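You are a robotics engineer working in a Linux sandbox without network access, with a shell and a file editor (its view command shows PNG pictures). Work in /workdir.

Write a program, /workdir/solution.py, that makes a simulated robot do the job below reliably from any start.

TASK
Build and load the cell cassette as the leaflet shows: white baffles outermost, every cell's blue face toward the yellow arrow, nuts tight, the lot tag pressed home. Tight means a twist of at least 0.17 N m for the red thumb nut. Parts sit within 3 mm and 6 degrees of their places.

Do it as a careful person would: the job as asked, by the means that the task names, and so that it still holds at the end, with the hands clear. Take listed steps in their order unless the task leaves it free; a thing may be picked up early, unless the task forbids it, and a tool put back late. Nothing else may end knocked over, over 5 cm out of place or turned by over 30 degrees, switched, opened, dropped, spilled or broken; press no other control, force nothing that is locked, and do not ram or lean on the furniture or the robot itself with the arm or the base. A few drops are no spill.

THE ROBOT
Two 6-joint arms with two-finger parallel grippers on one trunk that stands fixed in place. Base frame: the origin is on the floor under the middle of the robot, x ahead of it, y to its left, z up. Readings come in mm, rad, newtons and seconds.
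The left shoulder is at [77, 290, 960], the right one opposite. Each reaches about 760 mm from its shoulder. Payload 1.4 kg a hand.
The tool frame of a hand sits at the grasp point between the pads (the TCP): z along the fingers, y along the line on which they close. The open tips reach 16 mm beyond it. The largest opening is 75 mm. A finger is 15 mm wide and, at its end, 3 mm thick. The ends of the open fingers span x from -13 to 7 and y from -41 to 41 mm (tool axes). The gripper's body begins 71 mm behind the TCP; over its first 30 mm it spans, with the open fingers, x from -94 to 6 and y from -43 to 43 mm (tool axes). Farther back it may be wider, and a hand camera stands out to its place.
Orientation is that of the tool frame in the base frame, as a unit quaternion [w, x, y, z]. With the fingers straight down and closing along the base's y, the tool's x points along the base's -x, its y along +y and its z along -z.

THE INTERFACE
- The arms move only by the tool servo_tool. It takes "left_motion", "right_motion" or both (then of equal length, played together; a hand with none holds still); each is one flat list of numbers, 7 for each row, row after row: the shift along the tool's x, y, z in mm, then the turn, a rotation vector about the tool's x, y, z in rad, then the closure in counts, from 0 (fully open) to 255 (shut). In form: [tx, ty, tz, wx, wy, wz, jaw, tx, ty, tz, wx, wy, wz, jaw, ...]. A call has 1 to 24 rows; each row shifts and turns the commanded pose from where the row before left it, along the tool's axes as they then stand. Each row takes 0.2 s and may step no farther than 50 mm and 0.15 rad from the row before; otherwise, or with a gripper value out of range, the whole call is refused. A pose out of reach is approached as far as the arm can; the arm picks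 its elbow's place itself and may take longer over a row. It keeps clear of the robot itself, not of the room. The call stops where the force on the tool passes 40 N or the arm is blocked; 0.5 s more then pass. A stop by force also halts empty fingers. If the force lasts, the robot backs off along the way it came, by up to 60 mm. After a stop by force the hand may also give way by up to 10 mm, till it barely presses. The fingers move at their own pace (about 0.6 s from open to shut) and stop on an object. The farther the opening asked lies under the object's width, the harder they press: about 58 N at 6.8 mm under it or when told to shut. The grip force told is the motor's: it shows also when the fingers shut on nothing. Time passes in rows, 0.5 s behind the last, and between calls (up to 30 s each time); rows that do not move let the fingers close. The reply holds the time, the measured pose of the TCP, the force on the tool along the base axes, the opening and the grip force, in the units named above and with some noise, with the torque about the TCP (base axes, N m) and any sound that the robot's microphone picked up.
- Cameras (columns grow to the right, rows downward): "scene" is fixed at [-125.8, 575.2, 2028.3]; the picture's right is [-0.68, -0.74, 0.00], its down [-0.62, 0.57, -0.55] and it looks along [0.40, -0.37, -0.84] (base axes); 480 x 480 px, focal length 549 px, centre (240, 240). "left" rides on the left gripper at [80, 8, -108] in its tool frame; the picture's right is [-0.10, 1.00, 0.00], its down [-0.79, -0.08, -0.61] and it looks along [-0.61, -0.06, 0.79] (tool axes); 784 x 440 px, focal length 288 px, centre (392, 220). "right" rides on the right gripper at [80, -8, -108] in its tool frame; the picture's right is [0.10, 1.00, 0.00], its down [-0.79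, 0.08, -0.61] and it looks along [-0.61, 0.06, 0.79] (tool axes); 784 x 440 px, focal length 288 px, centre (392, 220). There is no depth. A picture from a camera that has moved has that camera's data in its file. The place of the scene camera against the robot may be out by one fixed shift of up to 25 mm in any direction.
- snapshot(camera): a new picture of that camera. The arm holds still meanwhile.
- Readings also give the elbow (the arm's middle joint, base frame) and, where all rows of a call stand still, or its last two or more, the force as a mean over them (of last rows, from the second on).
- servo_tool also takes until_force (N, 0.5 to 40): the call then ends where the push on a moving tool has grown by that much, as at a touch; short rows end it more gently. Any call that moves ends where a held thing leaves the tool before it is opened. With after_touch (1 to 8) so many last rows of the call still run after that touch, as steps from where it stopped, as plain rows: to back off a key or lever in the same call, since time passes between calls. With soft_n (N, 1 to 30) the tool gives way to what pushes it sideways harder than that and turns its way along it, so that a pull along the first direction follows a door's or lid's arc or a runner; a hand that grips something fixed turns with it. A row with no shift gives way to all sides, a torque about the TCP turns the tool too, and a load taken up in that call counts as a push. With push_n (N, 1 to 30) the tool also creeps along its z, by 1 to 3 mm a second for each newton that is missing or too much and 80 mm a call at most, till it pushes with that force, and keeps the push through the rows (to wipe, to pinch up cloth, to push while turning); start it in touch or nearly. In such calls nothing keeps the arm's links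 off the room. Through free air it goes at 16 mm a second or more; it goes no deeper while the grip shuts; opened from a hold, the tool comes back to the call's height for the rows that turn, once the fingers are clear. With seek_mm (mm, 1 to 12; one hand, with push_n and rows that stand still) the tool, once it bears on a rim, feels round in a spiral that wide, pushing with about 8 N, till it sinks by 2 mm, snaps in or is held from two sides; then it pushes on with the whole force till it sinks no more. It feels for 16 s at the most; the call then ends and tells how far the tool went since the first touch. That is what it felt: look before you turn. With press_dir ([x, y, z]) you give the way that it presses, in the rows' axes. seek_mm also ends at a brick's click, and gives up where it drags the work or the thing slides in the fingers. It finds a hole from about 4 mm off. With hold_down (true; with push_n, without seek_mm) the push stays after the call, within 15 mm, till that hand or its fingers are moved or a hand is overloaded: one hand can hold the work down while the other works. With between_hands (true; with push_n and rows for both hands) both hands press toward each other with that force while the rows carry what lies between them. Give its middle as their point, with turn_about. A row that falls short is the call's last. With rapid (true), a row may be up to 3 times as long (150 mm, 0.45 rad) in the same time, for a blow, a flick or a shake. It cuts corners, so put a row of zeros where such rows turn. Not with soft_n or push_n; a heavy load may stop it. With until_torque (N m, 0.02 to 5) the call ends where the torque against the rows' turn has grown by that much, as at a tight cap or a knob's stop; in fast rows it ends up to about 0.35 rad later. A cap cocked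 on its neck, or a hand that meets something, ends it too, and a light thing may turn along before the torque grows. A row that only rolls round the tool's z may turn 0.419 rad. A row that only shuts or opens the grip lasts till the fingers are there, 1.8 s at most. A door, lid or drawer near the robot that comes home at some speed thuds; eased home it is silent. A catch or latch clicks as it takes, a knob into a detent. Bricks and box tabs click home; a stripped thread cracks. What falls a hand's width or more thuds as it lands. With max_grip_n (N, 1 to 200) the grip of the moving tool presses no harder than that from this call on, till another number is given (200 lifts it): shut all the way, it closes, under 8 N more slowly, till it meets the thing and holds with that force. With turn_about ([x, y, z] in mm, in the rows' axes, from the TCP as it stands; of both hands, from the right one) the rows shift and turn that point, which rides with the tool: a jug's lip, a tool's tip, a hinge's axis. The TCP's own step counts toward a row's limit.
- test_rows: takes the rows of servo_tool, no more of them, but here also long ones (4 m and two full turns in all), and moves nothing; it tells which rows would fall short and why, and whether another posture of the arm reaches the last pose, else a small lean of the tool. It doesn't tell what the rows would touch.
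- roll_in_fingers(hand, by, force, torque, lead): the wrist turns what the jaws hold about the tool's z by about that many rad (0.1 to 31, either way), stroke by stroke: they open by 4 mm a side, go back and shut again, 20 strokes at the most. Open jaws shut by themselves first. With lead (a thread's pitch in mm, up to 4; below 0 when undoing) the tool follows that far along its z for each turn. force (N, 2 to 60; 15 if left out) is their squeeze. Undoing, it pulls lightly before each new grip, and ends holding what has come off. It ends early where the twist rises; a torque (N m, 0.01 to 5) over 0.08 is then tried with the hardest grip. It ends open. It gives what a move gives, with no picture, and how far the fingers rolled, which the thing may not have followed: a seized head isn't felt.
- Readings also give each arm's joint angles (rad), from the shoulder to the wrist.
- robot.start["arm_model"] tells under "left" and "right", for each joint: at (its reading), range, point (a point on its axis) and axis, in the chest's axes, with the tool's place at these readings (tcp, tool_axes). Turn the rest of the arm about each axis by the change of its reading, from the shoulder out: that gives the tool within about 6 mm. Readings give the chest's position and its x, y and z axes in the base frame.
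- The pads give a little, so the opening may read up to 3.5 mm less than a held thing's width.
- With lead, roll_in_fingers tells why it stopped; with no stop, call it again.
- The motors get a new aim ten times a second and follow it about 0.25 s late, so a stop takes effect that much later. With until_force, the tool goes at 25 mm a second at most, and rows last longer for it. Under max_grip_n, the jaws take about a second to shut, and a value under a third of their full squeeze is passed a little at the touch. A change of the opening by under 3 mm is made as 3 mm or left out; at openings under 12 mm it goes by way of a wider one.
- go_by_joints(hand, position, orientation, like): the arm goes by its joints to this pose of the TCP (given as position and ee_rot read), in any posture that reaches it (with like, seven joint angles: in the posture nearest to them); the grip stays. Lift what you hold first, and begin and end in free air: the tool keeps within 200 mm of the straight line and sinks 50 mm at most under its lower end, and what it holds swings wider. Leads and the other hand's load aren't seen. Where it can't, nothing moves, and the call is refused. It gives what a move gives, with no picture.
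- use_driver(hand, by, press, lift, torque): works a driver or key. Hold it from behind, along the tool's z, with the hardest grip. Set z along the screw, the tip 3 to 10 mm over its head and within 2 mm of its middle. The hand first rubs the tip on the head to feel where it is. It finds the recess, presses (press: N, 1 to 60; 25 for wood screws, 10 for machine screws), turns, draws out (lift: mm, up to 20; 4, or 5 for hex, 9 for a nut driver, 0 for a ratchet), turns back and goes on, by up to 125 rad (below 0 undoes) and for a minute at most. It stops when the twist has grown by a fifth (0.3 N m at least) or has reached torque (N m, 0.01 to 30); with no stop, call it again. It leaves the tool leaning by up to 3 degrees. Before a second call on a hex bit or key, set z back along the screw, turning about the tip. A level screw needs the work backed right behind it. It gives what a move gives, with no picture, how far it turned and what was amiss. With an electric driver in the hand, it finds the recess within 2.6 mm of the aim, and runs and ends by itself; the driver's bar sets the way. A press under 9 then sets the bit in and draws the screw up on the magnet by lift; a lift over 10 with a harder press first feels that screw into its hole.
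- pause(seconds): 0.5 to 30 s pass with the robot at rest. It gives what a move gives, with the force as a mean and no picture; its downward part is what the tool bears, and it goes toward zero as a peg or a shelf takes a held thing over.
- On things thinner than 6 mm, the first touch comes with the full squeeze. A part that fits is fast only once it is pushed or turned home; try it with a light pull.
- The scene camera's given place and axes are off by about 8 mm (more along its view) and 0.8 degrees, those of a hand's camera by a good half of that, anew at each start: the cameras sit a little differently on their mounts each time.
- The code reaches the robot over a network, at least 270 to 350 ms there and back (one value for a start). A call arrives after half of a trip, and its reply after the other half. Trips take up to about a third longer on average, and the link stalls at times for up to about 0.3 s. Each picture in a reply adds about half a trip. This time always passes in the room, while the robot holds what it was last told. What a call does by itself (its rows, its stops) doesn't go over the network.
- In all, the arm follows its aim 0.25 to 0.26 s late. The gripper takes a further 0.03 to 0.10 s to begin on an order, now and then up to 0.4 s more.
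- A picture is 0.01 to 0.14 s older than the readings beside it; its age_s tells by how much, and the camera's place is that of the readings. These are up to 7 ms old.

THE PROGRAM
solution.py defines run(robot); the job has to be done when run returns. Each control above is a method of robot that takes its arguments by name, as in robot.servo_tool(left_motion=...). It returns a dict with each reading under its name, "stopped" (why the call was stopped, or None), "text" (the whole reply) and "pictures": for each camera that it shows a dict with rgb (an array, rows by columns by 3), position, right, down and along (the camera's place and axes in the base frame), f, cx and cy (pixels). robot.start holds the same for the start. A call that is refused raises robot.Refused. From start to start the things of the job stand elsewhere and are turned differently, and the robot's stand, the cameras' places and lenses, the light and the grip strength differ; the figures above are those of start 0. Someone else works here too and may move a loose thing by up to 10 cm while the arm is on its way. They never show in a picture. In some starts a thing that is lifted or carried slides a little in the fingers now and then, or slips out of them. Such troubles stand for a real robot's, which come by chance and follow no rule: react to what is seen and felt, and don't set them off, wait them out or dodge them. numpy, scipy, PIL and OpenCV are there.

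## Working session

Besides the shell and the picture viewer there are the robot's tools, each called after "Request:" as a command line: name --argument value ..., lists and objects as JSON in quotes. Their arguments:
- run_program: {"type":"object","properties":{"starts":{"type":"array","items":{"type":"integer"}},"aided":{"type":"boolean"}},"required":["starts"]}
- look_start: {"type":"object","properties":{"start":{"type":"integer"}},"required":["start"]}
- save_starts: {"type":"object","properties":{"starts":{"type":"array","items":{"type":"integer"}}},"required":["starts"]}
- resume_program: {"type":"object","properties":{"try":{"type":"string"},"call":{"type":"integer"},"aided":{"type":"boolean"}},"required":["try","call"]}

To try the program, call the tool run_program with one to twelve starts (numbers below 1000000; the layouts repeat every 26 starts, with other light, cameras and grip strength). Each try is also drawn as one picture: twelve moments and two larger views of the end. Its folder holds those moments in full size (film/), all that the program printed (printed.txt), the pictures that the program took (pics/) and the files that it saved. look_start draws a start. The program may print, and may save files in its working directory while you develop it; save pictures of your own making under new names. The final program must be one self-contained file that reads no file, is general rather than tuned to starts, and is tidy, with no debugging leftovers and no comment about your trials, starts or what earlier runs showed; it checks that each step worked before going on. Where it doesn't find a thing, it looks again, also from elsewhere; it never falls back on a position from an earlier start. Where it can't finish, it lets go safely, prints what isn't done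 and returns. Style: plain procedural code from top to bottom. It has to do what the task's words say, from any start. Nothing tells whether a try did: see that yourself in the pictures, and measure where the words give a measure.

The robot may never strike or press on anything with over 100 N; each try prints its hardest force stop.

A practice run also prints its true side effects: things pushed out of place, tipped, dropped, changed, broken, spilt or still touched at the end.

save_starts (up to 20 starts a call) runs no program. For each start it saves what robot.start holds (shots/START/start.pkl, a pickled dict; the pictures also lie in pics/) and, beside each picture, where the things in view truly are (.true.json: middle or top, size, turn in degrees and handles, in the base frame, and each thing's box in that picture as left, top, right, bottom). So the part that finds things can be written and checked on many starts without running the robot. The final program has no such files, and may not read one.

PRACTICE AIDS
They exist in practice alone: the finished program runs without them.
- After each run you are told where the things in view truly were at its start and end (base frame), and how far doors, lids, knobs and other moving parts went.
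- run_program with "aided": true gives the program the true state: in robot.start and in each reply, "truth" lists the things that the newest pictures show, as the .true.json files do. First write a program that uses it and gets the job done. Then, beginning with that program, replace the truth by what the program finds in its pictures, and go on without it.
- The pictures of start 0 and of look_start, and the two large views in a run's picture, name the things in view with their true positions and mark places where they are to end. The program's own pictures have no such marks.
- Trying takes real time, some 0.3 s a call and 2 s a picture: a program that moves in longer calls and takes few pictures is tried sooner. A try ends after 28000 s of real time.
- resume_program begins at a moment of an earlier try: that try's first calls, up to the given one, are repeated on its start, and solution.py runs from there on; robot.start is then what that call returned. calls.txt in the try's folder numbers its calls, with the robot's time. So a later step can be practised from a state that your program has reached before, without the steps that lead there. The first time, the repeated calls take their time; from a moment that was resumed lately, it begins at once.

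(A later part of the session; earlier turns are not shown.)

Request:
run_program --starts '[8,11,13,21,22,25,5,14,1,3,20,23]' --aided true

```text
start 8: the program ran to its end; ended at 2396 s after 1112 calls; force stops 0; side effects: none; picture: runs/030_start8/film.png
truly, at the start (base frame, mm): cassette base middle [487.0, 18.0, 790.0], turned 89.0 degrees; end plate middle [581.0, 435.0, 781.0], turned -108.0 degrees; side comb middle [656.0, 98.0, 747.0], turned -99.0 degrees; end plate middle [564.0, 384.0, 781.0], turned -108.0 degrees; side comb middle [526.0, 275.0, 747.0], turned -177.0 degrees; baffle plate middle [499.0, -239.0, 780.0], turned -74.0 degrees; half-cut solar cell middle [351.0, -282.0, 780.0], turned -74.0 degrees; half-cut solar cell middle [372.0, -276.0, 780.0], turned -74.0 degrees; half-cut solar cell middle [393.0, -270.0, 780.0], turned -74.0 degrees; half-cut solar cell middle [414.0, -264.0, 780.0], turned -74.0 degrees; half-cut solar cell middle [435.0, -258.0, 780.0], turned -74.0 degrees; half-cut solar cell middle [456.0, -251.0, 780.0], turned -74.0 degrees; half-cut solar cell middle [478.0, -245.0, 780.0], turned -74.0 degrees; baffle plate middle [520.0, -233.0, 780.0], turned -74.0 degrees; locking bar middle [335.0, 75.0, 745.0], turned -95.0 degrees; red thumb nut middle [636.0, -129.0, 747.0], turned -36.0 degrees
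truly, at the end (base frame, mm): cassette base middle [429.0, 20.0, 790.0], turned 84.0 degrees; end plate middle [418.0, -81.0, 783.0], turned -96.0 degrees; side comb middle [364.0, 40.0, 801.0], turned -97.0 degrees; end plate middle [444.0, 146.0, 783.0], turned -96.0 degrees; side comb middle [497.0, 25.0, 801.0], turned 83.0 degrees; baffle plate middle [419.0, -55.0, 782.0], turned -6.0 degrees; half-cut solar cell middle [427.0, 11.0, 782.0], turned -6.0 degrees; half-cut solar cell middle [439.0, 99.0, 782.0], turned -6.0 degrees; half-cut solar cell middle [432.0, 55.0, 782.0], turned -6.0 degrees; half-cut solar cell middle [434.0, 76.0, 782.0], turned -6.0 degrees; half-cut solar cell middle [426.0, -11.0, 782.0], turned -6.0 degrees; half-cut solar cell middle [422.0, -33.0, 782.0], turned -6.0 degrees; half-cut solar cell middle [429.0, 33.0, 782.0], turned -6.0 degrees; baffle plate middle [439.0, 120.0, 782.0], turned -6.0 degrees; locking bar middle [430.0, 32.0, 821.0], turned -96.0 degrees; red thumb nut middle [443.0, 146.0, 833.0], turned -21.0 degrees
Trying again: cell 5 is not where it was
The cassette is built and loaded.

start 11: the program ran to its end; ended at 2714 s after 1200 calls; force stops 0; side effects: none; picture: runs/030_start11/film.png
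truly, at the start (base frame, mm): cassette base middle [530.0, -63.0, 790.0], turned -76.0 degrees; end plate middle [575.0, 318.0, 781.0], turned -76.0 degrees; side comb middle [490.0, 127.0, 747.0], turned -1.0 degrees; end plate middle [589.0, 266.0, 781.0], turned -76.0 degrees; side comb middle [464.0, 199.0, 747.0], turned 3.0 degrees; baffle plate middle [576.0, -372.0, 780.0], turned -100.0 degrees; half-cut solar cell middle [424.0, -344.0, 780.0], turned -100.0 degrees; half-cut solar cell middle [446.0, -348.0, 780.0], turned -100.0 degrees; half-cut solar cell middle [467.0, -352.0, 780.0], turned -100.0 degrees; half-cut solar cell middle [489.0, -356.0, 780.0], turned -100.0 degrees; half-cut solar cell middle [511.0, -360.0, 780.0], turned -100.0 degrees; half-cut solar cell middle [532.0, -364.0, 780.0], turned -100.0 degrees; half-cut solar cell middle [554.0, -368.0, 780.0], turned -100.0 degrees; baffle plate middle [597.0, -375.0, 780.0], turned -100.0 degrees; locking bar middle [340.0, -43.0, 745.0], turned -97.0 degrees; red thumb nut middle [752.0, -265.0, 747.0], turned -24.0 degrees
truly, at the end (base frame, mm): cassette base middle [444.0, -3.0, 790.0], turned -105.0 degrees; end plate middle [470.0, 95.0, 783.0], turned -105.0 degrees; side comb middle [505.0, -32.0, 801.0], turned 75.0 degrees; end plate middle [411.0, -126.0, 783.0], turned -105.0 degrees; side comb middle [376.0, 2.0, 801.0], turned -105.0 degrees; baffle plate middle [418.0, -101.0, 782.0], turned 165.0 degrees; half-cut solar cell middle [424.0, -79.0, 782.0], turned 165.0 degrees; half-cut solar cell middle [452.0, 27.0, 782.0], turned 165.0 degrees; half-cut solar cell middle [458.0, 48.0, 782.0], turned 165.0 degrees; half-cut solar cell middle [435.0, -37.0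, 782.0], turned 165.0 degrees; half-cut solar cell middle [428.0, -57.0, 782.0], turned 165.0 degrees; half-cut solar cell middle [439.0, -16.0, 782.0], turned 165.0 degrees; half-cut solar cell middle [446.0, 6.0, 782.0], turned 165.0 degrees; baffle plate middle [464.0, 70.0, 782.0], turned 165.0 degrees; locking bar middle [441.0, -15.0, 821.0], turned -105.0 degrees; red thumb nut middle [469.0, 95.0, 833.0], turned -57.0 degrees
Trying again: comb 1 is not where it was
Trying again: no way to fetch bar
Trying again: no way to fetch bar
The cassette is built and loaded.

start 13: the program ran to its end; ended at 2450 s after 1068 calls; force stops 0; side effects: none; picture: runs/030_start13/film.png
truly, at the start (base frame, mm): cassette base middle [450.0, 123.0, 790.0], turned -89.0 degrees; end plate middle [486.0, 481.0, 781.0], turned -78.0 degrees; side comb middle [629.0, 164.0, 747.0], turned -93.0 degrees; end plate middle [497.0, 429.0, 781.0], turned -78.0 degrees; side comb middle [390.0, 349.0, 747.0], turned -8.0 degrees; baffle plate middle [584.0, -200.0, 780.0], turned -89.0 degrees; half-cut solar cell middle [430.0, -202.0, 780.0], turned -89.0 degrees; half-cut solar cell middle [452.0, -202.0, 780.0], turned -89.0 degrees; half-cut solar cell middle [474.0, -202.0, 780.0], turned -89.0 degrees; half-cut solar cell middle [496.0, -201.0, 780.0], turned -89.0 degrees; half-cut solar cell middle [518.0, -201.0, 780.0], turned -89.0 degrees; half-cut solar cell middle [540.0, -201.0, 780.0], turned -89.0 degrees; half-cut solar cell middle [562.0, -200.0, 780.0], turned -89.0 degrees; baffle plate middle [606.0, -200.0, 780.0], turned -89.0 degrees; locking bar middle [572.0, 136.0, 745.0], turned 89.0 degrees; red thumb nut middle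 [294.0, 101.0, 747.0], turned -150.0 degrees
truly, at the end (base frame, mm): cassette base middle [369.0, 50.0, 790.0], turned -89.0 degrees; end plate middle [373.0, -77.0, 783.0], turned -89.0 degrees; side comb middle [303.0, 35.0, 801.0], turned -88.0 degrees; end plate middle [366.0, 151.0, 783.0], turned -89.0 degrees; side comb middle [437.0, 39.0, 801.0], turned 92.0 degrees; baffle plate middle [374.0, -51.0, 782.0], turned -179.0 degrees; half-cut solar cell middle [370.0, -7.0, 782.0], turned -178.0 degrees; half-cut solar cell middle [369.0, 37.0, 782.0], turned -179.0 degrees; half-cut solar cell middle [372.0, 15.0, 782.0], turned -179.0 degrees; half-cut solar cell middle [368.0, 59.0, 782.0], turned -179.0 degrees; half-cut solar cell middle [371.0, -30.0, 782.0], turned -178.0 degrees; half-cut solar cell middle [369.0, 103.0, 782.0], turned -179.0 degrees; half-cut solar cell middle [367.0, 80.0, 782.0], turned -178.0 degrees; baffle plate middle [369.0, 125.0, 782.0], turned -179.0 degrees; locking bar middle [369.0, 36.0, 821.0], turned 91.0 degrees; red thumb nut middle [367.0, 151.0, 833.0], turned 97.0 degrees
The cassette is built and loaded.

start 21: the program ran to its end; ended at 2749 s after 1136 calls; force stops 0; side effects: none; picture: runs/030_start21/film.png
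truly, at the start (base frame, mm): cassette base middle [483.0, 55.0, 790.0], turned -86.0 degrees; end plate middle [556.0, 421.0, 781.0], turned -73.0 degrees; side comb middle [555.0, 237.0, 747.0], turned -2.0 degrees; end plate middle [571.0, 369.0, 781.0], turned -73.0 degrees; side comb middle [469.0, 288.0, 747.0], turned -3.0 degrees; baffle plate middle [594.0, -235.0, 780.0], turned -75.0 degrees; half-cut solar cell middle [445.0, -275.0, 780.0], turned -75.0 degrees; half-cut solar cell middle [466.0, -269.0, 780.0], turned -75.0 degrees; half-cut solar cell middle [488.0, -264.0, 780.0], turned -75.0 degrees; half-cut solar cell middle [509.0, -258.0, 780.0], turned -75.0 degrees; half-cut solar cell middle [530.0, -252.0, 780.0], turned -75.0 degrees; half-cut solar cell middle [551.0, -246.0, 780.0], turned -75.0 degrees; half-cut solar cell middle [573.0, -241.0, 780.0], turned -75.0 degrees; baffle plate middle [615.0, -229.0, 780.0], turned -75.0 degrees; locking bar middle [357.0, 70.0, 745.0], turned -90.0 degrees; red thumb nut middle [683.0, -110.0, 747.0], turned -45.0 degrees
truly, at the end (base frame, mm): cassette base middle [482.0, 54.0, 790.0], turned -86.0 degrees; end plate middle [476.0, 156.0, 783.0], turned -86.0 degrees; side comb middle [550.0, 47.0, 801.0], turned 94.0 degrees; end plate middle [491.0, -73.0, 783.0], turned -86.0 degrees; side comb middle [417.0, 38.0, 801.0], turned -86.0 degrees; baffle plate middle [490.0, -46.0, 782.0], turned -176.0 degrees; half-cut solar cell middle [486.0, -2.0, 782.0], turned -176.0 degrees; half-cut solar cell middle [488.0, -24.0, 782.0], turned -176.0 degrees; half-cut solar cell middle [483.0, 42.0, 782.0], turned -176.0 degrees; half-cut solar cell middle [483.0, 64.0, 782.0], turned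 -176.0 degrees; half-cut solar cell middle [479.0, 108.0, 782.0], turned -176.0 degrees; half-cut solar cell middle [483.0, 20.0, 782.0], turned -176.0 degrees; half-cut solar cell middle [481.0, 86.0, 782.0], turned -176.0 degrees; baffle plate middle [479.0, 130.0, 782.0], turned -176.0 degrees; locking bar middle [482.0, 41.0, 821.0], turned -86.0 degrees; red thumb nut middle [494.0, 157.0, 825.0], turned -42.0 degrees
Trying again: nut 2 is not where it was
Trying again: nut 2 is not where it was
Trying again: nut 2 is not where it was
Trying again: nut 2 is not where it was
Trying again: nut 2 is not where it was
Giving up: too many attempts
Not done: nut 2

start 22: the program ran to its end; ended at 2492 s after 1140 calls; force stops 0; side effects: none; picture: runs/030_start22/film.png
truly, at the start (base frame, mm): cassette base middle [495.0, 53.0, 790.0], turned -90.0 degrees; end plate middle [635.0, 405.0, 781.0], turned -94.0 degrees; side comb middle [521.0, 256.0, 747.0], turned -1.0 degrees; end plate middle [631.0, 351.0, 781.0], turned -94.0 degrees; side comb middle [520.0, 295.0, 747.0], turned -2.0 degrees; baffle plate middle [595.0, -180.0, 780.0], turned -82.0 degrees; half-cut solar cell middle [442.0, -201.0, 780.0], turned -82.0 degrees; half-cut solar cell middle [464.0, -198.0, 780.0], turned -82.0 degrees; half-cut solar cell middle [486.0, -195.0, 780.0], turned -82.0 degrees; half-cut solar cell middle [507.0, -192.0, 780.0], turned -82.0 degrees; half-cut solar cell middle [529.0, -189.0, 780.0], turned -82.0 degrees; half-cut solar cell middle [551.0, -186.0, 780.0], turned -82.0 degrees; half-cut solar cell middle [573.0, -183.0, 780.0], turned -82.0 degrees; baffle plate middle [616.0, -177.0, 780.0], turned -82.0 degrees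; locking bar middle [345.0, 90.0, 745.0], turned -97.0 degrees; red thumb nut middle [344.0, -112.0, 747.0], turned 74.0 degrees
truly, at the end (base frame, mm): cassette base middle [494.0, 53.0, 790.0], turned -90.0 degrees; end plate middle [493.0, -75.0, 783.0], turned -90.0 degrees; side comb middle [561.0, 40.0, 801.0], turned 89.0 degrees; end plate middle [495.0, 154.0, 783.0], turned -90.0 degrees; side comb middle [428.0, 41.0, 801.0], turned -91.0 degrees; baffle plate middle [493.0, -48.0, 782.0], turned 180.0 degrees; half-cut solar cell middle [493.0, -4.0, 782.0], turned 180.0 degrees; half-cut solar cell middle [495.0, 106.0, 782.0], turned 179.0 degrees; half-cut solar cell middle [494.0, 40.0, 782.0], turned 180.0 degrees; half-cut solar cell middle [493.0, 62.0, 782.0], turned 180.0 degrees; half-cut solar cell middle [496.0, 84.0, 782.0], turned 180.0 degrees; half-cut solar cell middle [493.0, -26.0, 782.0], turned 180.0 degrees; half-cut solar cell middle [494.0, 18.0, 782.0], turned 180.0 degrees; baffle plate middle [494.0, 128.0, 782.0], turned 180.0 degrees; locking bar middle [494.0, 39.0, 821.0], turned -90.0 degrees; red thumb nut middle [493.0, -74.0, 833.0], turned 96.0 degrees
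Trying again: nut 2 is not where it was
The cassette is built and loaded.

start 25: the program ran to its end; ended at 1397 s after 398 calls; force stops 0; side effects: none; picture: runs/030_start25/film.png
truly, at the start (base frame, mm): cassette base middle [491.0, 85.0, 790.0], turned -93.0 degrees; end plate middle [520.0, 455.0, 781.0], turned -92.0 degrees; side comb middle [409.0, 296.0, 747.0], turned -2.0 degrees; end plate middle [518.0, 401.0, 781.0], turned -92.0 degrees; side comb middle [430.0, 355.0, 747.0], turned -1.0 degrees; baffle plate middle [577.0, -192.0, 780.0], turned -106.0 degrees; half-cut solar cell middle [429.0, -150.0, 780.0], turned -106.0 degrees; half-cut solar cell middle [450.0, -156.0, 780.0], turned -106.0 degrees; half-cut solar cell middle [471.0, -162.0, 780.0], turned -106.0 degrees; half-cut solar cell middle [492.0, -168.0, 780.0], turned -106.0 degrees; half-cut solar cell middle [513.0, -174.0, 780.0], turned -106.0 degrees; half-cut solar cell middle [535.0, -180.0, 780.0], turned -106.0 degrees; half-cut solar cell middle [556.0, -186.0, 780.0], turned -106.0 degrees; baffle plate middle [598.0, -198.0, 780.0], turned -106.0 degrees; locking bar middle [349.0, 67.0, 745.0], turned 83.0 degrees; red thumb nut middle [351.0, -128.0, 747.0], turned -95.0 degrees
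truly, at the end (base frame, mm): cassette base middle [491.0, 85.0, 790.0], turned -93.0 degrees; end plate middle [496.0, 186.0, 783.0], turned -93.0 degrees; side comb middle [409.0, 296.0, 747.0], turned -2.0 degrees; end plate middle [501.0, 79.0, 766.0], turned 91.0 degrees; side comb middle [430.0, 355.0, 747.0], turned -1.0 degrees; baffle plate middle [577.0, -192.0, 780.0], turned -106.0 degrees; half-cut solar cell middle [429.0, -150.0, 780.0], turned -106.0 degrees; half-cut solar cell middle [450.0, -156.0, 780.0], turned -106.0 degrees; half-cut solar cell middle [471.0, -162.0, 780.0], turned -106.0 degrees; half-cut solar cell middle [492.0, -168.0, 780.0], turned -106.0 degrees; half-cut solar cell middle [513.0, -174.0, 780.0], turned -106.0 degrees; half-cut solar cell middle [535.0, -180.0, 780.0], turned -106.0 degrees; half-cut solar cell middle [556.0, -186.0, 780.0], turned -106.0 degrees; baffle plate middle [598.0, -198.0, 780.0], turned -106.0 degrees; locking bar middle [349.0, 67.0, 745.0], turned 83.0 degrees; red thumb nut middle [351.0, -128.0, 747.0], turned -95.0 degrees
Trying again: stopped in row 17 (left hand): the held thing left the tool; the commanded pose is now the measured one
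Trying again: end plate 2 is not where it was
Giving up: too many attempts
Not done: end plate 2, comb 1, comb 2, baffle 1, baffle 2, cell 1, cell 2, cell 3, cell 4, cell 5, cell 6, cell 7, bar, nut 1, nut 2

start 5: the program ran to its end; ended at 2423 s after 1159 calls; force stops 0; side effects: none; picture: runs/030_start5/film.png
truly, at the start (base frame, mm): cassette base middle [485.0, -8.0, 790.0], turned -80.0 degrees; end plate middle [537.0, 356.0, 781.0], turned -88.0 degrees; side comb middle [484.0, 200.0, 747.0], turned 175.0 degrees; end plate middle [539.0, 302.0, 781.0], turned -88.0 degrees; side comb middle [644.0, 475.0, 747.0], turned 171.0 degrees; baffle plate middle [535.0, -270.0, 780.0], turned -78.0 degrees; half-cut solar cell middle [384.0, -301.0, 780.0], turned -78.0 degrees; half-cut solar cell middle [406.0, -297.0, 780.0], turned -78.0 degrees; half-cut solar cell middle [427.0, -292.0, 780.0], turned -78.0 degrees; half-cut solar cell middle [449.0, -288.0, 780.0], turned -78.0 degrees; half-cut solar cell middle [470.0, -284.0, 780.0], turned -78.0 degrees; half-cut solar cell middle [492.0, -279.0, 780.0], turned -78.0 degrees; half-cut solar cell middle [513.0, -275.0, 780.0], turned -78.0 degrees; baffle plate middle [556.0, -266.0, 780.0], turned -78.0 degrees; locking bar middle [325.0, -27.0, 745.0], turned 91.0 degrees; red thumb nut middle [664.0, 38.0, 747.0], turned 108.0 degrees
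truly, at the end (base frame, mm): cassette base middle [404.0, 22.0, 790.0], turned -93.0 degrees; end plate middle [409.0, 123.0, 783.0], turned -93.0 degrees; side comb middle [471.0, 7.0, 801.0], turned 87.0 degrees; end plate middle [399.0, -105.0, 783.0], turned -93.0 degrees; side comb middle [337.0, 13.0, 801.0], turned -93.0 degrees; baffle plate middle [409.0, 97.0, 782.0], turned -3.0 degrees; half-cut solar cell middle [400.0, -56.0, 782.0], turned 177.0 degrees; half-cut solar cell middle [404.0, 31.0, 782.0], turned 177.0 degrees; half-cut solar cell middle [406.0, 53.0, 782.0], turned 177.0 degrees; half-cut solar cell middle [402.0, -34.0, 782.0], turned 178.0 degrees; half-cut solar cell middle [404.0, 10.0, 782.0], turned 177.0 degrees; half-cut solar cell middle [402.0, -13.0, 782.0], turned 178.0 degrees; half-cut solar cell middle [406.0, 75.0, 782.0], turned 177.0 degrees; baffle plate middle [401.0, -78.0, 782.0], turned 177.0 degrees; locking bar middle [403.0, 9.0, 821.0], turned 88.0 degrees; red thumb nut middle [409.0, 123.0, 833.0], turned 19.0 degrees
The cassette is built and loaded.

start 14: the program ran to its end; ended at 785 s after 282 calls; force stops 0; side effects: none; picture: runs/030_start14/film.png
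truly, at the start (base frame, mm): cassette base middle [596.0, -44.0, 790.0], turned 2.0 degrees; end plate middle [565.0, 260.0, 781.0], turned -90.0 degrees; side comb middle [489.0, 127.0, 747.0], turned 14.0 degrees; end plate middle [565.0, 206.0, 781.0], turned -90.0 degrees; side comb middle [571.0, 380.0, 747.0], turned 8.0 degrees; baffle plate middle [604.0, -348.0, 780.0], turned -73.0 degrees; half-cut solar cell middle [457.0, -393.0, 780.0], turned -73.0 degrees; half-cut solar cell middle [478.0, -387.0, 780.0], turned -73.0 degrees; half-cut solar cell middle [499.0, -380.0, 780.0], turned -73.0 degrees; half-cut solar cell middle [520.0, -374.0, 780.0], turned -73.0 degrees; half-cut solar cell middle [541.0, -367.0, 780.0], turned -73.0 degrees; half-cut solar cell middle [562.0, -361.0, 780.0], turned -73.0 degrees; half-cut solar cell middle [583.0, -354.0, 780.0], turned -73.0 degrees; baffle plate middle [625.0, -341.0, 780.0], turned -73.0 degrees; locking bar middle [408.0, -72.0, 745.0], turned -92.0 degrees; red thumb nut middle [465.0, -183.0, 747.0], turned 111.0 degrees
truly, at the end (base frame, mm): cassette base middle [448.0, -33.0, 790.0], turned 88.0 degrees; end plate middle [576.0, 260.0, 781.0], turned -90.0 degrees; end plate middle [565.0, 206.0, 781.0], turned -90.0 degrees; side comb middle [570.0, 383.0, 747.0], turned 8.0 degrees; baffle plate middle [604.0, -348.0, 780.0], turned -73.0 degrees; half-cut solar cell middle [459.0, -393.0, 780.0], turned -73.0 degrees; half-cut solar cell middle [478.0, -387.0, 780.0], turned -73.0 degrees; half-cut solar cell middle [499.0, -380.0, 780.0], turned -73.0 degrees; half-cut solar cell middle [520.0, -374.0, 780.0], turned -73.0 degrees; half-cut solar cell middle [541.0, -367.0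, 780.0], turned -73.0 degrees; half-cut solar cell middle [562.0, -361.0, 780.0], turned -73.0 degrees; half-cut solar cell middle [583.0, -354.0, 780.0], turned -73.0 degrees; baffle plate middle [625.0, -341.0, 780.0], turned -73.0 degrees; locking bar middle [746.0, 210.0, 745.0], turned 29.0 degrees; red thumb nut middle [393.0, -271.0, 747.0], turned 57.0 degrees; red thumb nut middle [493.0, -232.0, 747.0], turned 177.0 degrees
Trying again: no grip on comb 1
Trying again: stopped in row 1 (left hand): the arm was blocked (hand on something outside); the commanded pose is now the measured one
Giving up: no way to mount tag
Not done: tag, end plate 1, end plate 2, comb 1, comb 2, baffle 1, baffle 2, cell 1, cell 2, cell 3, cell 4, cell 5, cell 6, cell 7, bar, nut 1, nut 2

start 1: the program ran to its end; ended at 2398 s after 836 calls; force stops 0; side effects: none; picture: runs/030_start1/film.png
truly, at the start (base frame, mm): cassette base middle [460.0, -27.0, 790.0], turned -88.0 degrees; end plate middle [486.0, 321.0, 781.0], turned -85.0 degrees; side comb middle [433.0, 149.0, 747.0], turned 3.0 degrees; end plate middle [491.0, 268.0, 781.0], turned -85.0 degrees; side comb middle [468.0, 203.0, 747.0], turned -3.0 degrees; baffle plate middle [551.0, -284.0, 780.0], turned -83.0 degrees; half-cut solar cell middle [398.0, -303.0, 780.0], turned -83.0 degrees; half-cut solar cell middle [420.0, -300.0, 780.0], turned -83.0 degrees; half-cut solar cell middle [442.0, -298.0, 780.0], turned -83.0 degrees; half-cut solar cell middle [464.0, -295.0, 780.0], turned -83.0 degrees; half-cut solar cell middle [486.0, -292.0, 780.0], turned -83.0 degrees; half-cut solar cell middle [507.0, -289.0, 780.0], turned -83.0 degrees; half-cut solar cell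 middle [529.0, -286.0, 780.0], turned -83.0 degrees; baffle plate middle [573.0, -281.0, 780.0], turned -83.0 degrees; locking bar middle [308.0, -42.0, 745.0], turned -92.0 degrees; red thumb nut middle [321.0, -206.0, 747.0], turned -70.0 degrees
truly, at the end (base frame, mm): cassette base middle [461.0, -37.0, 790.0], turned -83.0 degrees; end plate middle [444.0, 311.0, 770.0], turned 147.0 degrees; side comb middle [346.0, -52.0, 747.0], turned -82.0 degrees; end plate middle [449.0, 64.0, 783.0], turned -83.0 degrees; side comb middle [400.0, -73.0, 761.0], turned -77.0 degrees; baffle plate middle [494.0, -281.0, 814.0], turned -79.0 degrees; half-cut solar cell middle [398.0, -303.0, 780.0], turned -83.0 degrees; half-cut solar cell middle [420.0, -301.0, 780.0], turned -82.0 degrees; half-cut solar cell middle [442.0, -298.0, 780.0], turned -82.0 degrees; half-cut solar cell middle [462.0, -295.0, 780.0], turned -83.0 degrees; half-cut solar cell middle [487.0, -292.0, 780.0], turned -83.0 degrees; half-cut solar cell middle [507.0, -289.0, 780.0], turned -83.0 degrees; half-cut solar cell middle [529.0, -286.0, 780.0], turned -83.0 degrees; baffle plate middle [475.0, -196.0, 764.0], turned -171.0 degrees; locking bar middle [307.0, -42.0, 745.0], turned -92.0 degrees; red thumb nut middle [321.0, -206.0, 747.0], turned -70.0 degrees
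Trying again: let go
Trying again: let go
Trying again: let go
Trying again: let go
Trying again: no grip on baffle 1
Trying again: no grip on baffle 1
Trying again: no grip on baffle 1
Trying again: no grip on baffle 1
Trying again: no grip on baffle 1
Trying again: no grip on baffle 1
Trying again: no grip on baffle 1
Trying again: let go
Giving up: too many attempts
Not done: baffle 2, cell 1, cell 2, cell 3, cell 4, bar, nut 1, nut 2

start 3: the program ran to its end; ended at 1800 s after 623 calls; force stops 0; side effects: cs baffle0 on the floor; picture: runs/030_start3/film.png
truly, at the start (base frame, mm): cassette base middle [470.0, 71.0, 790.0], turned -80.0 degrees; end plate middle [619.0, 489.0, 781.0], turned -92.0 degrees; side comb middle [510.0, 291.0, 747.0], turned 1.0 degrees; end plate middle [617.0, 435.0, 781.0], turned -92.0 degrees; side comb middle [574.0, 355.0, 747.0], turned 6.0 degrees; baffle plate middle [603.0, -219.0, 780.0], turned -98.0 degrees; half-cut solar cell middle [451.0, -198.0, 780.0], turned -98.0 degrees; half-cut solar cell middle [473.0, -201.0, 780.0], turned -98.0 degrees; half-cut solar cell middle [494.0, -204.0, 780.0], turned -98.0 degrees; half-cut solar cell middle [516.0, -207.0, 780.0], turned -98.0 degrees; half-cut solar cell middle [538.0, -210.0, 780.0], turned -98.0 degrees; half-cut solar cell middle [560.0, -213.0, 780.0], turned -98.0 degrees; half-cut solar cell middle [582.0, -216.0, 780.0], turned -98.0 degrees; baffle plate middle [625.0, -222.0, 780.0], turned -98.0 degrees; locking bar middle [317.0, 347.0, 745.0], turned -85.0 degrees; red thumb nut middle [369.0, -268.0, 747.0], turned -137.0 degrees
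truly, at the end (base frame, mm): cassette base middle [433.0, 85.0, 790.0], turned -69.0 degrees; end plate middle [478.0, -35.0, 783.0], turned -69.0 degrees; side comb middle [499.0, 96.0, 801.0], turned 111.0 degrees; end plate middle [397.0, 179.0, 783.0], turned -70.0 degrees; side comb middle [375.0, 49.0, 801.0], turned -69.0 degrees; baffle plate middle [172.0, -202.0, 33.0], turned 132.0 degrees; half-cut solar cell middle [405.0, -168.0, 780.0], turned -106.0 degrees; half-cut solar cell middle [424.0, -172.0, 780.0], turned -106.0 degrees; half-cut solar cell middle [446.0, -179.0, 780.0], turned -106.0 degrees; half-cut solar cell middle [467.0, -185.0, 780.0], turned -106.0 degrees; half-cut solar cell middle [488.0, -191.0, 780.0], turned -106.0 degrees; half-cut solar cell middle [510.0, -197.0, 780.0], turned -106.0 degrees; half-cut solar cell middle [531.0, -203.0, 780.0], turned -106.0 degrees; baffle plate middle [573.0, -214.0, 780.0], turned -106.0 degrees; locking bar middle [485.0, 448.0, 745.0], turned -97.0 degrees; red thumb nut middle [316.0, -1.0, 747.0], turned 143.0 degrees
Trying again: let go
Trying again: let go
Trying again: let go
Trying again: rack is not where it was
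Trying again: rack is not where it was
Trying again: rack is not where it was
Trying again: rack is not where it was
Trying again: let go
Trying again: baffle 1 is not where it was
Giving up: too many attempts
Not done: baffle 1, baffle 2, cell 1, cell 2, cell 3, cell 4, bar, nut 1, nut 2

start 20: the program ran to its end; ended at 1835 s after 604 calls; force stops 0; side effects: none; picture: runs/030_start20/film.png
truly, at the start (base frame, mm): cassette base middle [478.0, 29.0, 790.0], turned -89.0 degrees; end plate middle [665.0, 414.0, 781.0], turned -84.0 degrees; side comb middle [540.0, 230.0, 747.0], turned -8.0 degrees; end plate middle [670.0, 360.0, 781.0], turned -84.0 degrees; side comb middle [576.0, 304.0, 747.0], turned 178.0 degrees; baffle plate middle [530.0, -250.0, 780.0], turned -107.0 degrees; half-cut solar cell middle [383.0, -204.0, 780.0], turned -107.0 degrees; half-cut solar cell middle [404.0, -211.0, 780.0], turned -107.0 degrees; half-cut solar cell middle [425.0, -217.0, 780.0], turned -107.0 degrees; half-cut solar cell middle [446.0, -224.0, 780.0], turned -107.0 degrees; half-cut solar cell middle [467.0, -231.0, 780.0], turned -107.0 degrees; half-cut solar cell middle [488.0, -237.0, 780.0], turned -107.0 degrees; half-cut solar cell middle [509.0, -244.0, 780.0], turned -107.0 degrees; baffle plate middle [551.0, -257.0, 780.0], turned -107.0 degrees; locking bar middle [332.0, 119.0, 745.0], turned -87.0 degrees; red thumb nut middle [652.0, -94.0, 747.0], turned -115.0 degrees
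truly, at the end (base frame, mm): cassette base middle [478.0, 29.0, 790.0], turned -89.0 degrees; end plate middle [476.0, 129.0, 783.0], turned -89.0 degrees; side comb middle [540.0, 230.0, 747.0], turned -8.0 degrees; end plate middle [550.0, 256.0, 760.0], turned 93.0 degrees; side comb middle [576.0, 304.0, 747.0], turned 178.0 degrees; baffle plate middle [530.0, -250.0, 780.0], turned -107.0 degrees; half-cut solar cell middle [383.0, -204.0, 780.0], turned -107.0 degrees; half-cut solar cell middle [404.0, -211.0, 780.0], turned -107.0 degrees; half-cut solar cell middle [425.0, -217.0, 780.0], turned -107.0 degrees; half-cut solar cell middle [446.0, -224.0, 780.0], turned -107.0 degrees; half-cut solar cell middle [467.0, -231.0, 780.0], turned -107.0 degrees; half-cut solar cell middle [488.0, -237.0, 780.0], turned -107.0 degrees; half-cut solar cell middle [509.0, -244.0, 780.0], turned -107.0 degrees; baffle plate middle [551.0, -257.0, 780.0], turned -107.0 degrees; locking bar middle [332.0, 119.0, 745.0], turned -87.0 degrees; red thumb nut middle [652.0, -94.0, 747.0], turned -115.0 degrees
Trying again: let go
Trying again: let go
Trying again: comb 1 is not where it was
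Giving up: too many attempts
Not done: comb 1, comb 2, baffle 1, baffle 2, cell 1, cell 2, cell 3, cell 4, bar, nut 1, nut 2

start 23: the program ran to its end; ended at 1423 s after 559 calls; force stops 0; side effects: none; picture: runs/030_start23/film.png
truly, at the start (base frame, mm): cassette base middle [511.0, 62.0, 790.0], turned -84.0 degrees; end plate middle [525.0, 433.0, 781.0], turned -103.0 degrees; side comb middle [510.0, 249.0, 747.0], turned 0.0 degrees; end plate middle [513.0, 381.0, 781.0], turned -103.0 degrees; side comb middle [586.0, 290.0, 747.0], turned 179.0 degrees; baffle plate middle [579.0, -263.0, 780.0], turned -120.0 degrees; half-cut solar cell middle [446.0, -186.0, 780.0], turned -120.0 degrees; half-cut solar cell middle [465.0, -197.0, 780.0], turned -120.0 degrees; half-cut solar cell middle [484.0, -208.0, 780.0], turned -120.0 degrees; half-cut solar cell middle [503.0, -219.0, 780.0], turned -120.0 degrees; half-cut solar cell middle [522.0, -230.0, 780.0], turned -120.0 degrees; half-cut solar cell middle [541.0, -241.0, 780.0], turned -120.0 degrees; half-cut solar cell middle [560.0, -252.0, 780.0], turned -120.0 degrees; baffle plate middle [599.0, -273.0, 780.0], turned -120.0 degrees; locking bar middle [351.0, 45.0, 745.0], turned -92.0 degrees; red thumb nut middle [327.0, -147.0, 747.0], turned 53.0 degrees
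truly, at the end (base frame, mm): cassette base middle [397.0, 45.0, 790.0], turned -95.0 degrees; end plate middle [404.0, 146.0, 783.0], turned -95.0 degrees; side comb middle [328.0, 39.0, 782.0], turned -95.0 degrees; end plate middle [534.0, 329.0, 759.0], turned -90.0 degrees; side comb middle [586.0, 288.0, 747.0], turned -180.0 degrees; baffle plate middle [579.0, -263.0, 780.0], turned -120.0 degrees; half-cut solar cell middle [446.0, -186.0, 780.0], turned -120.0 degrees; half-cut solar cell middle [465.0, -197.0, 780.0], turned -120.0 degrees; half-cut solar cell middle [484.0, -208.0, 780.0], turned -120.0 degrees; half-cut solar cell middle [503.0, -219.0, 780.0], turned -120.0 degrees; half-cut solar cell middle [522.0, -230.0, 780.0], turned -120.0 degrees; half-cut solar cell middle [541.0, -241.0, 780.0], turned -120.0 degrees; half-cut solar cell middle [560.0, -252.0, 780.0], turned -120.0 degrees; baffle plate middle [599.0, -273.0, 780.0], turned -120.0 degrees; locking bar middle [333.0, 350.0, 745.0], turned 87.0 degrees; red thumb nut middle [327.0, -147.0, 747.0], turned 53.0 degrees
Trying again: let go
Trying again: let go
Trying again: end plate 1 is not where it was
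Trying again: let go
Trying again: no grip on comb 2
Trying again: no grip on comb 2
Trying again: no grip on comb 2
Trying again: no grip on comb 2
Trying again: no grip on comb 2
Trying again: no grip on comb 2
Giving up: too many attempts
Not done: comb 2, baffle 1, baffle 2, cell 1, cell 2, cell 3, cell 4, bar, nut 1, nut 2
```

```bash
cd /workdir && ls && wc -l src/*.py && ls runs | tail -20
```

```text
build.py
crop.py
dev
exp
fitgeo.py
geo.py
kin.py
kin0.py
lg.sh
mdl.py
mont.py
pics
ps.sh
runs
shots
solution.py
src
src_028
src_029
src_030
start0
top.py
v
z.py
   143 src/10_math.py
   139 src/20_shapes.py
   199 src/30_belief.py
   275 src/40_vision.py
   291 src/45_find.py
   258 src/50_motion.py
   116 src/55_survey.py
   410 src/60_plan.py
   431 src/70_skills.py
   343 src/75_arrange.py
   172 src/80_job.py
  2777 total
029_start0
029_start1
029_start11
029_start14
029_start20
029_start23
029_start24
029_start3
030_start1
030_start11
030_start13
030_start14
030_start20
030_start21
030_start22
030_start23
030_start25
030_start3
030_start5
030_start8
```

```bash
cd /workdir && cat src/80_job.py
```

```text
# ---------------------------------------------------------------- the job

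def put_away(robot, hand):
    """Puts a held part back into the slot that it came from, or down on the table."""
    name = held[hand]
    if name in home and held_as_usual(name) and ease(hand, world(home[name][0]) @ home[name][1] @ inverse(local[name]), 45) > 0:
        holder, pose = home[name]
        travel(robot, hand, shift(z=45) @ world(holder) @ pose @ inverse(local[name]))
        for z in (30, 26):
            check_hold(robot, hand, holder)
            arrive(robot, hand, shift(z=z) @ world(holder) @ pose @ inverse(local[name]), 0.8, 3)
        lower(robot, hand, name, inverse(world("base")) @ world(holder) @ pose)
        release(robot, hand, holder, pose)
        return
    how, sides = as_held(name, HANDLING[kind(name)]), range(len(RESTS[kind(name)]))
    way = next(filter(None, (plan_stopover(name, how, (), False, side) for side in sides)), None)
    set_down(robot, hand, way[2] if way else grounded(name))


def empty_hands(robot):
    for hand in list(held):
        put_away(robot, hand)


def check_seat(robot, hand, name, seat):
    """Counts a part as mounted if it is seen in its seat."""
    if not in_seat(name, seat):
        look_from_side(robot, hand, name)
    if in_seat(name, seat):
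        mounted[name] = seat
        if not HANDLING[kind(name)]["depth"]:
            put(name, "base", seat @ shift(*misses(name, seat).mean(0)[:2]), spread((0.4, 0.4, 0.15), 0.3))


def transfer(robot, name, hand, hold, seat):
    note("TRANSFER", name, hand, seat[:3, 3], (world(name) @ hold)[:3, 2])
    if hand not in held:
        pick(robot, hand, name, hold, HANDLING[kind(name)])
    if not insert(robot, hand, name, seat):
        put_away(robot, hand)
    elif release(robot, hand, "base", shift(z=max(0, height(name, seat))) @ seat):
        check_seat(robot, hand, name, seat)


def fasten(robot, name):
    """Presses the tag home or tightens a nut. Returns whether the part is finished."""
    if name == "tag":
        return press_home(robot)
    return kind(name) != "nut" or tighten(robot, name, *best_stroke(world(name)))


def nearest_seat(name):
    return min(seats(name).reshape(-1, 4, 4), key=lambda seat: stride(world("base") @ seat, world(name)))


def miss_part(name):
    """Notes that a part has slipped out. If it was over a seat or its own slot, it will be sought there first."""
    places = [("base", shift(z=HANDLING[kind(name)]["depth"]) @ nearest_seat(name))] + [home.get(name)] * (name in home)
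    for holder, pose in places:
        miss = offset(name, world(holder) @ pose)
        if norm(miss[:2]) < 6 and norm(miss[3:]) < 0.3:
            put(name, holder, pose, spread(1.0, 0.7))
            astray.add(name)
            return
    lose(name)


def seek(robot, name):
    """Looks for a thing that has gone, first round its last place and then all over the table."""
    if parent[name] is not None:
        if inspect(robot, name):
            astray.discard(name)
            if parent[name] == "base":
                check_seat(robot, state["view"]["hand"], name, nearest_seat(name))
            return
        lose(name)
    inspect(robot, name, 130, 2 + 2 * (name in fallen))
    for hand, lookout in itertools.product(sorted(HANDS, key=lambda h: -SIDE[h] * world(name)[1, 3]), LOOKOUTS):
        if name in astray:
            travel(robot, hand, near_lookout(hand, lookout, 1))
            look(robot, hand)
    if name in fallen - astray:
        inspect(robot, name, needed=2)


def recover(robot):
    """After a mishap: gives up what has slipped out, opens hands that carry nothing, and lifts the low ones."""
    for hand in HANDS:
        if hand in held and is_empty(hand):
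            miss_part(held.pop(hand))
        if world(hand)[2, 3] < TABLE + (190 if hand in held else 110):
            if hand not in held and closure[hand] == counts(0):
                set_jaws(robot, hand, opening[hand] + 14)
            rise = max([z for z in range(10, 101, 10) if ease(hand, shift(z=z) @ world(hand)) > 0], default=10)
            slide(robot, hand, shift(z=rise) @ world(hand))


def advance(robot, todo):
    """Does the next piece of work on the parts that a step of the leaflet still needs, a fallen one first."""
    lost = astray & {"base", *todo, *map(root, todo), *fallen}
    seated = [name for name in todo if name in mounted]
    todo = [name for name in todo if name in fallen and parent[name] is None] or todo
    if set(held.values()) - set(todo):
        empty_hands(robot)
    elif lost:
        seek(robot, lost.pop())
    elif held:
        (hand, name), = held.items()
        way = held_as_usual(name) and choose([name])
        if way:
            transfer(robot, *way)
        elif not pass_on(robot, hand):
            put_away(robot, hand)
    elif seated:
        if (kind(seated[0]) == "nut" or seated == ["tag"] and not state["snapped"]) and not workable(seated):
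            make_way(robot, seated)
        elif fasten(robot, seated[0]):
            done.add(seated[0])
    else:
        if todo == ["tag"]:
            examine(robot, "tag")
        way = choose(todo)
        if way:
            transfer(robot, *way)
        else:
            make_way(robot, todo)


def attempt(robot, action, *arguments):
    try:
        action(robot, *arguments)
    except LookupError as trouble:
        print("Trying again:", trouble)
        note("TROUBLE", trouble)
        with contextlib.suppress(LookupError):
            recover(robot)


def work(robot):
    wake(robot)
    survey(robot)
    checkpoint("survey")
    for step in STEPS:
        for name in SMALL * (step != ["tag"]):
            attempt(robot, fetch_early, name)
            attempt(robot, empty_hands)
        for _ in range(3 * (step == ["bar"])):
            attempt(robot, return_rack)
            attempt(robot, empty_hands)
        for _ in range(3 * len(step) + 8):
            todo = [name for name in step if name not in done]
            if todo:
                attempt(robot, advance, todo)
                checkpoint(todo[0])
        if not done.issuperset(step):
            raise RuntimeError("too many attempts")


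def run(robot):
    try:
        work(robot)
    except (RuntimeError, LookupError) as trouble:
        print("Giving up:", trouble)
    for hand in HANDS:
        with contextlib.suppress(LookupError):
            if hand in held:
                put_away(robot, hand)
            park(robot, hand)
    missing = [name for step in STEPS for name in step if name not in done]
    print("Not done: " + ", ".join(missing) if missing else "The cassette is built and loaded.")
```

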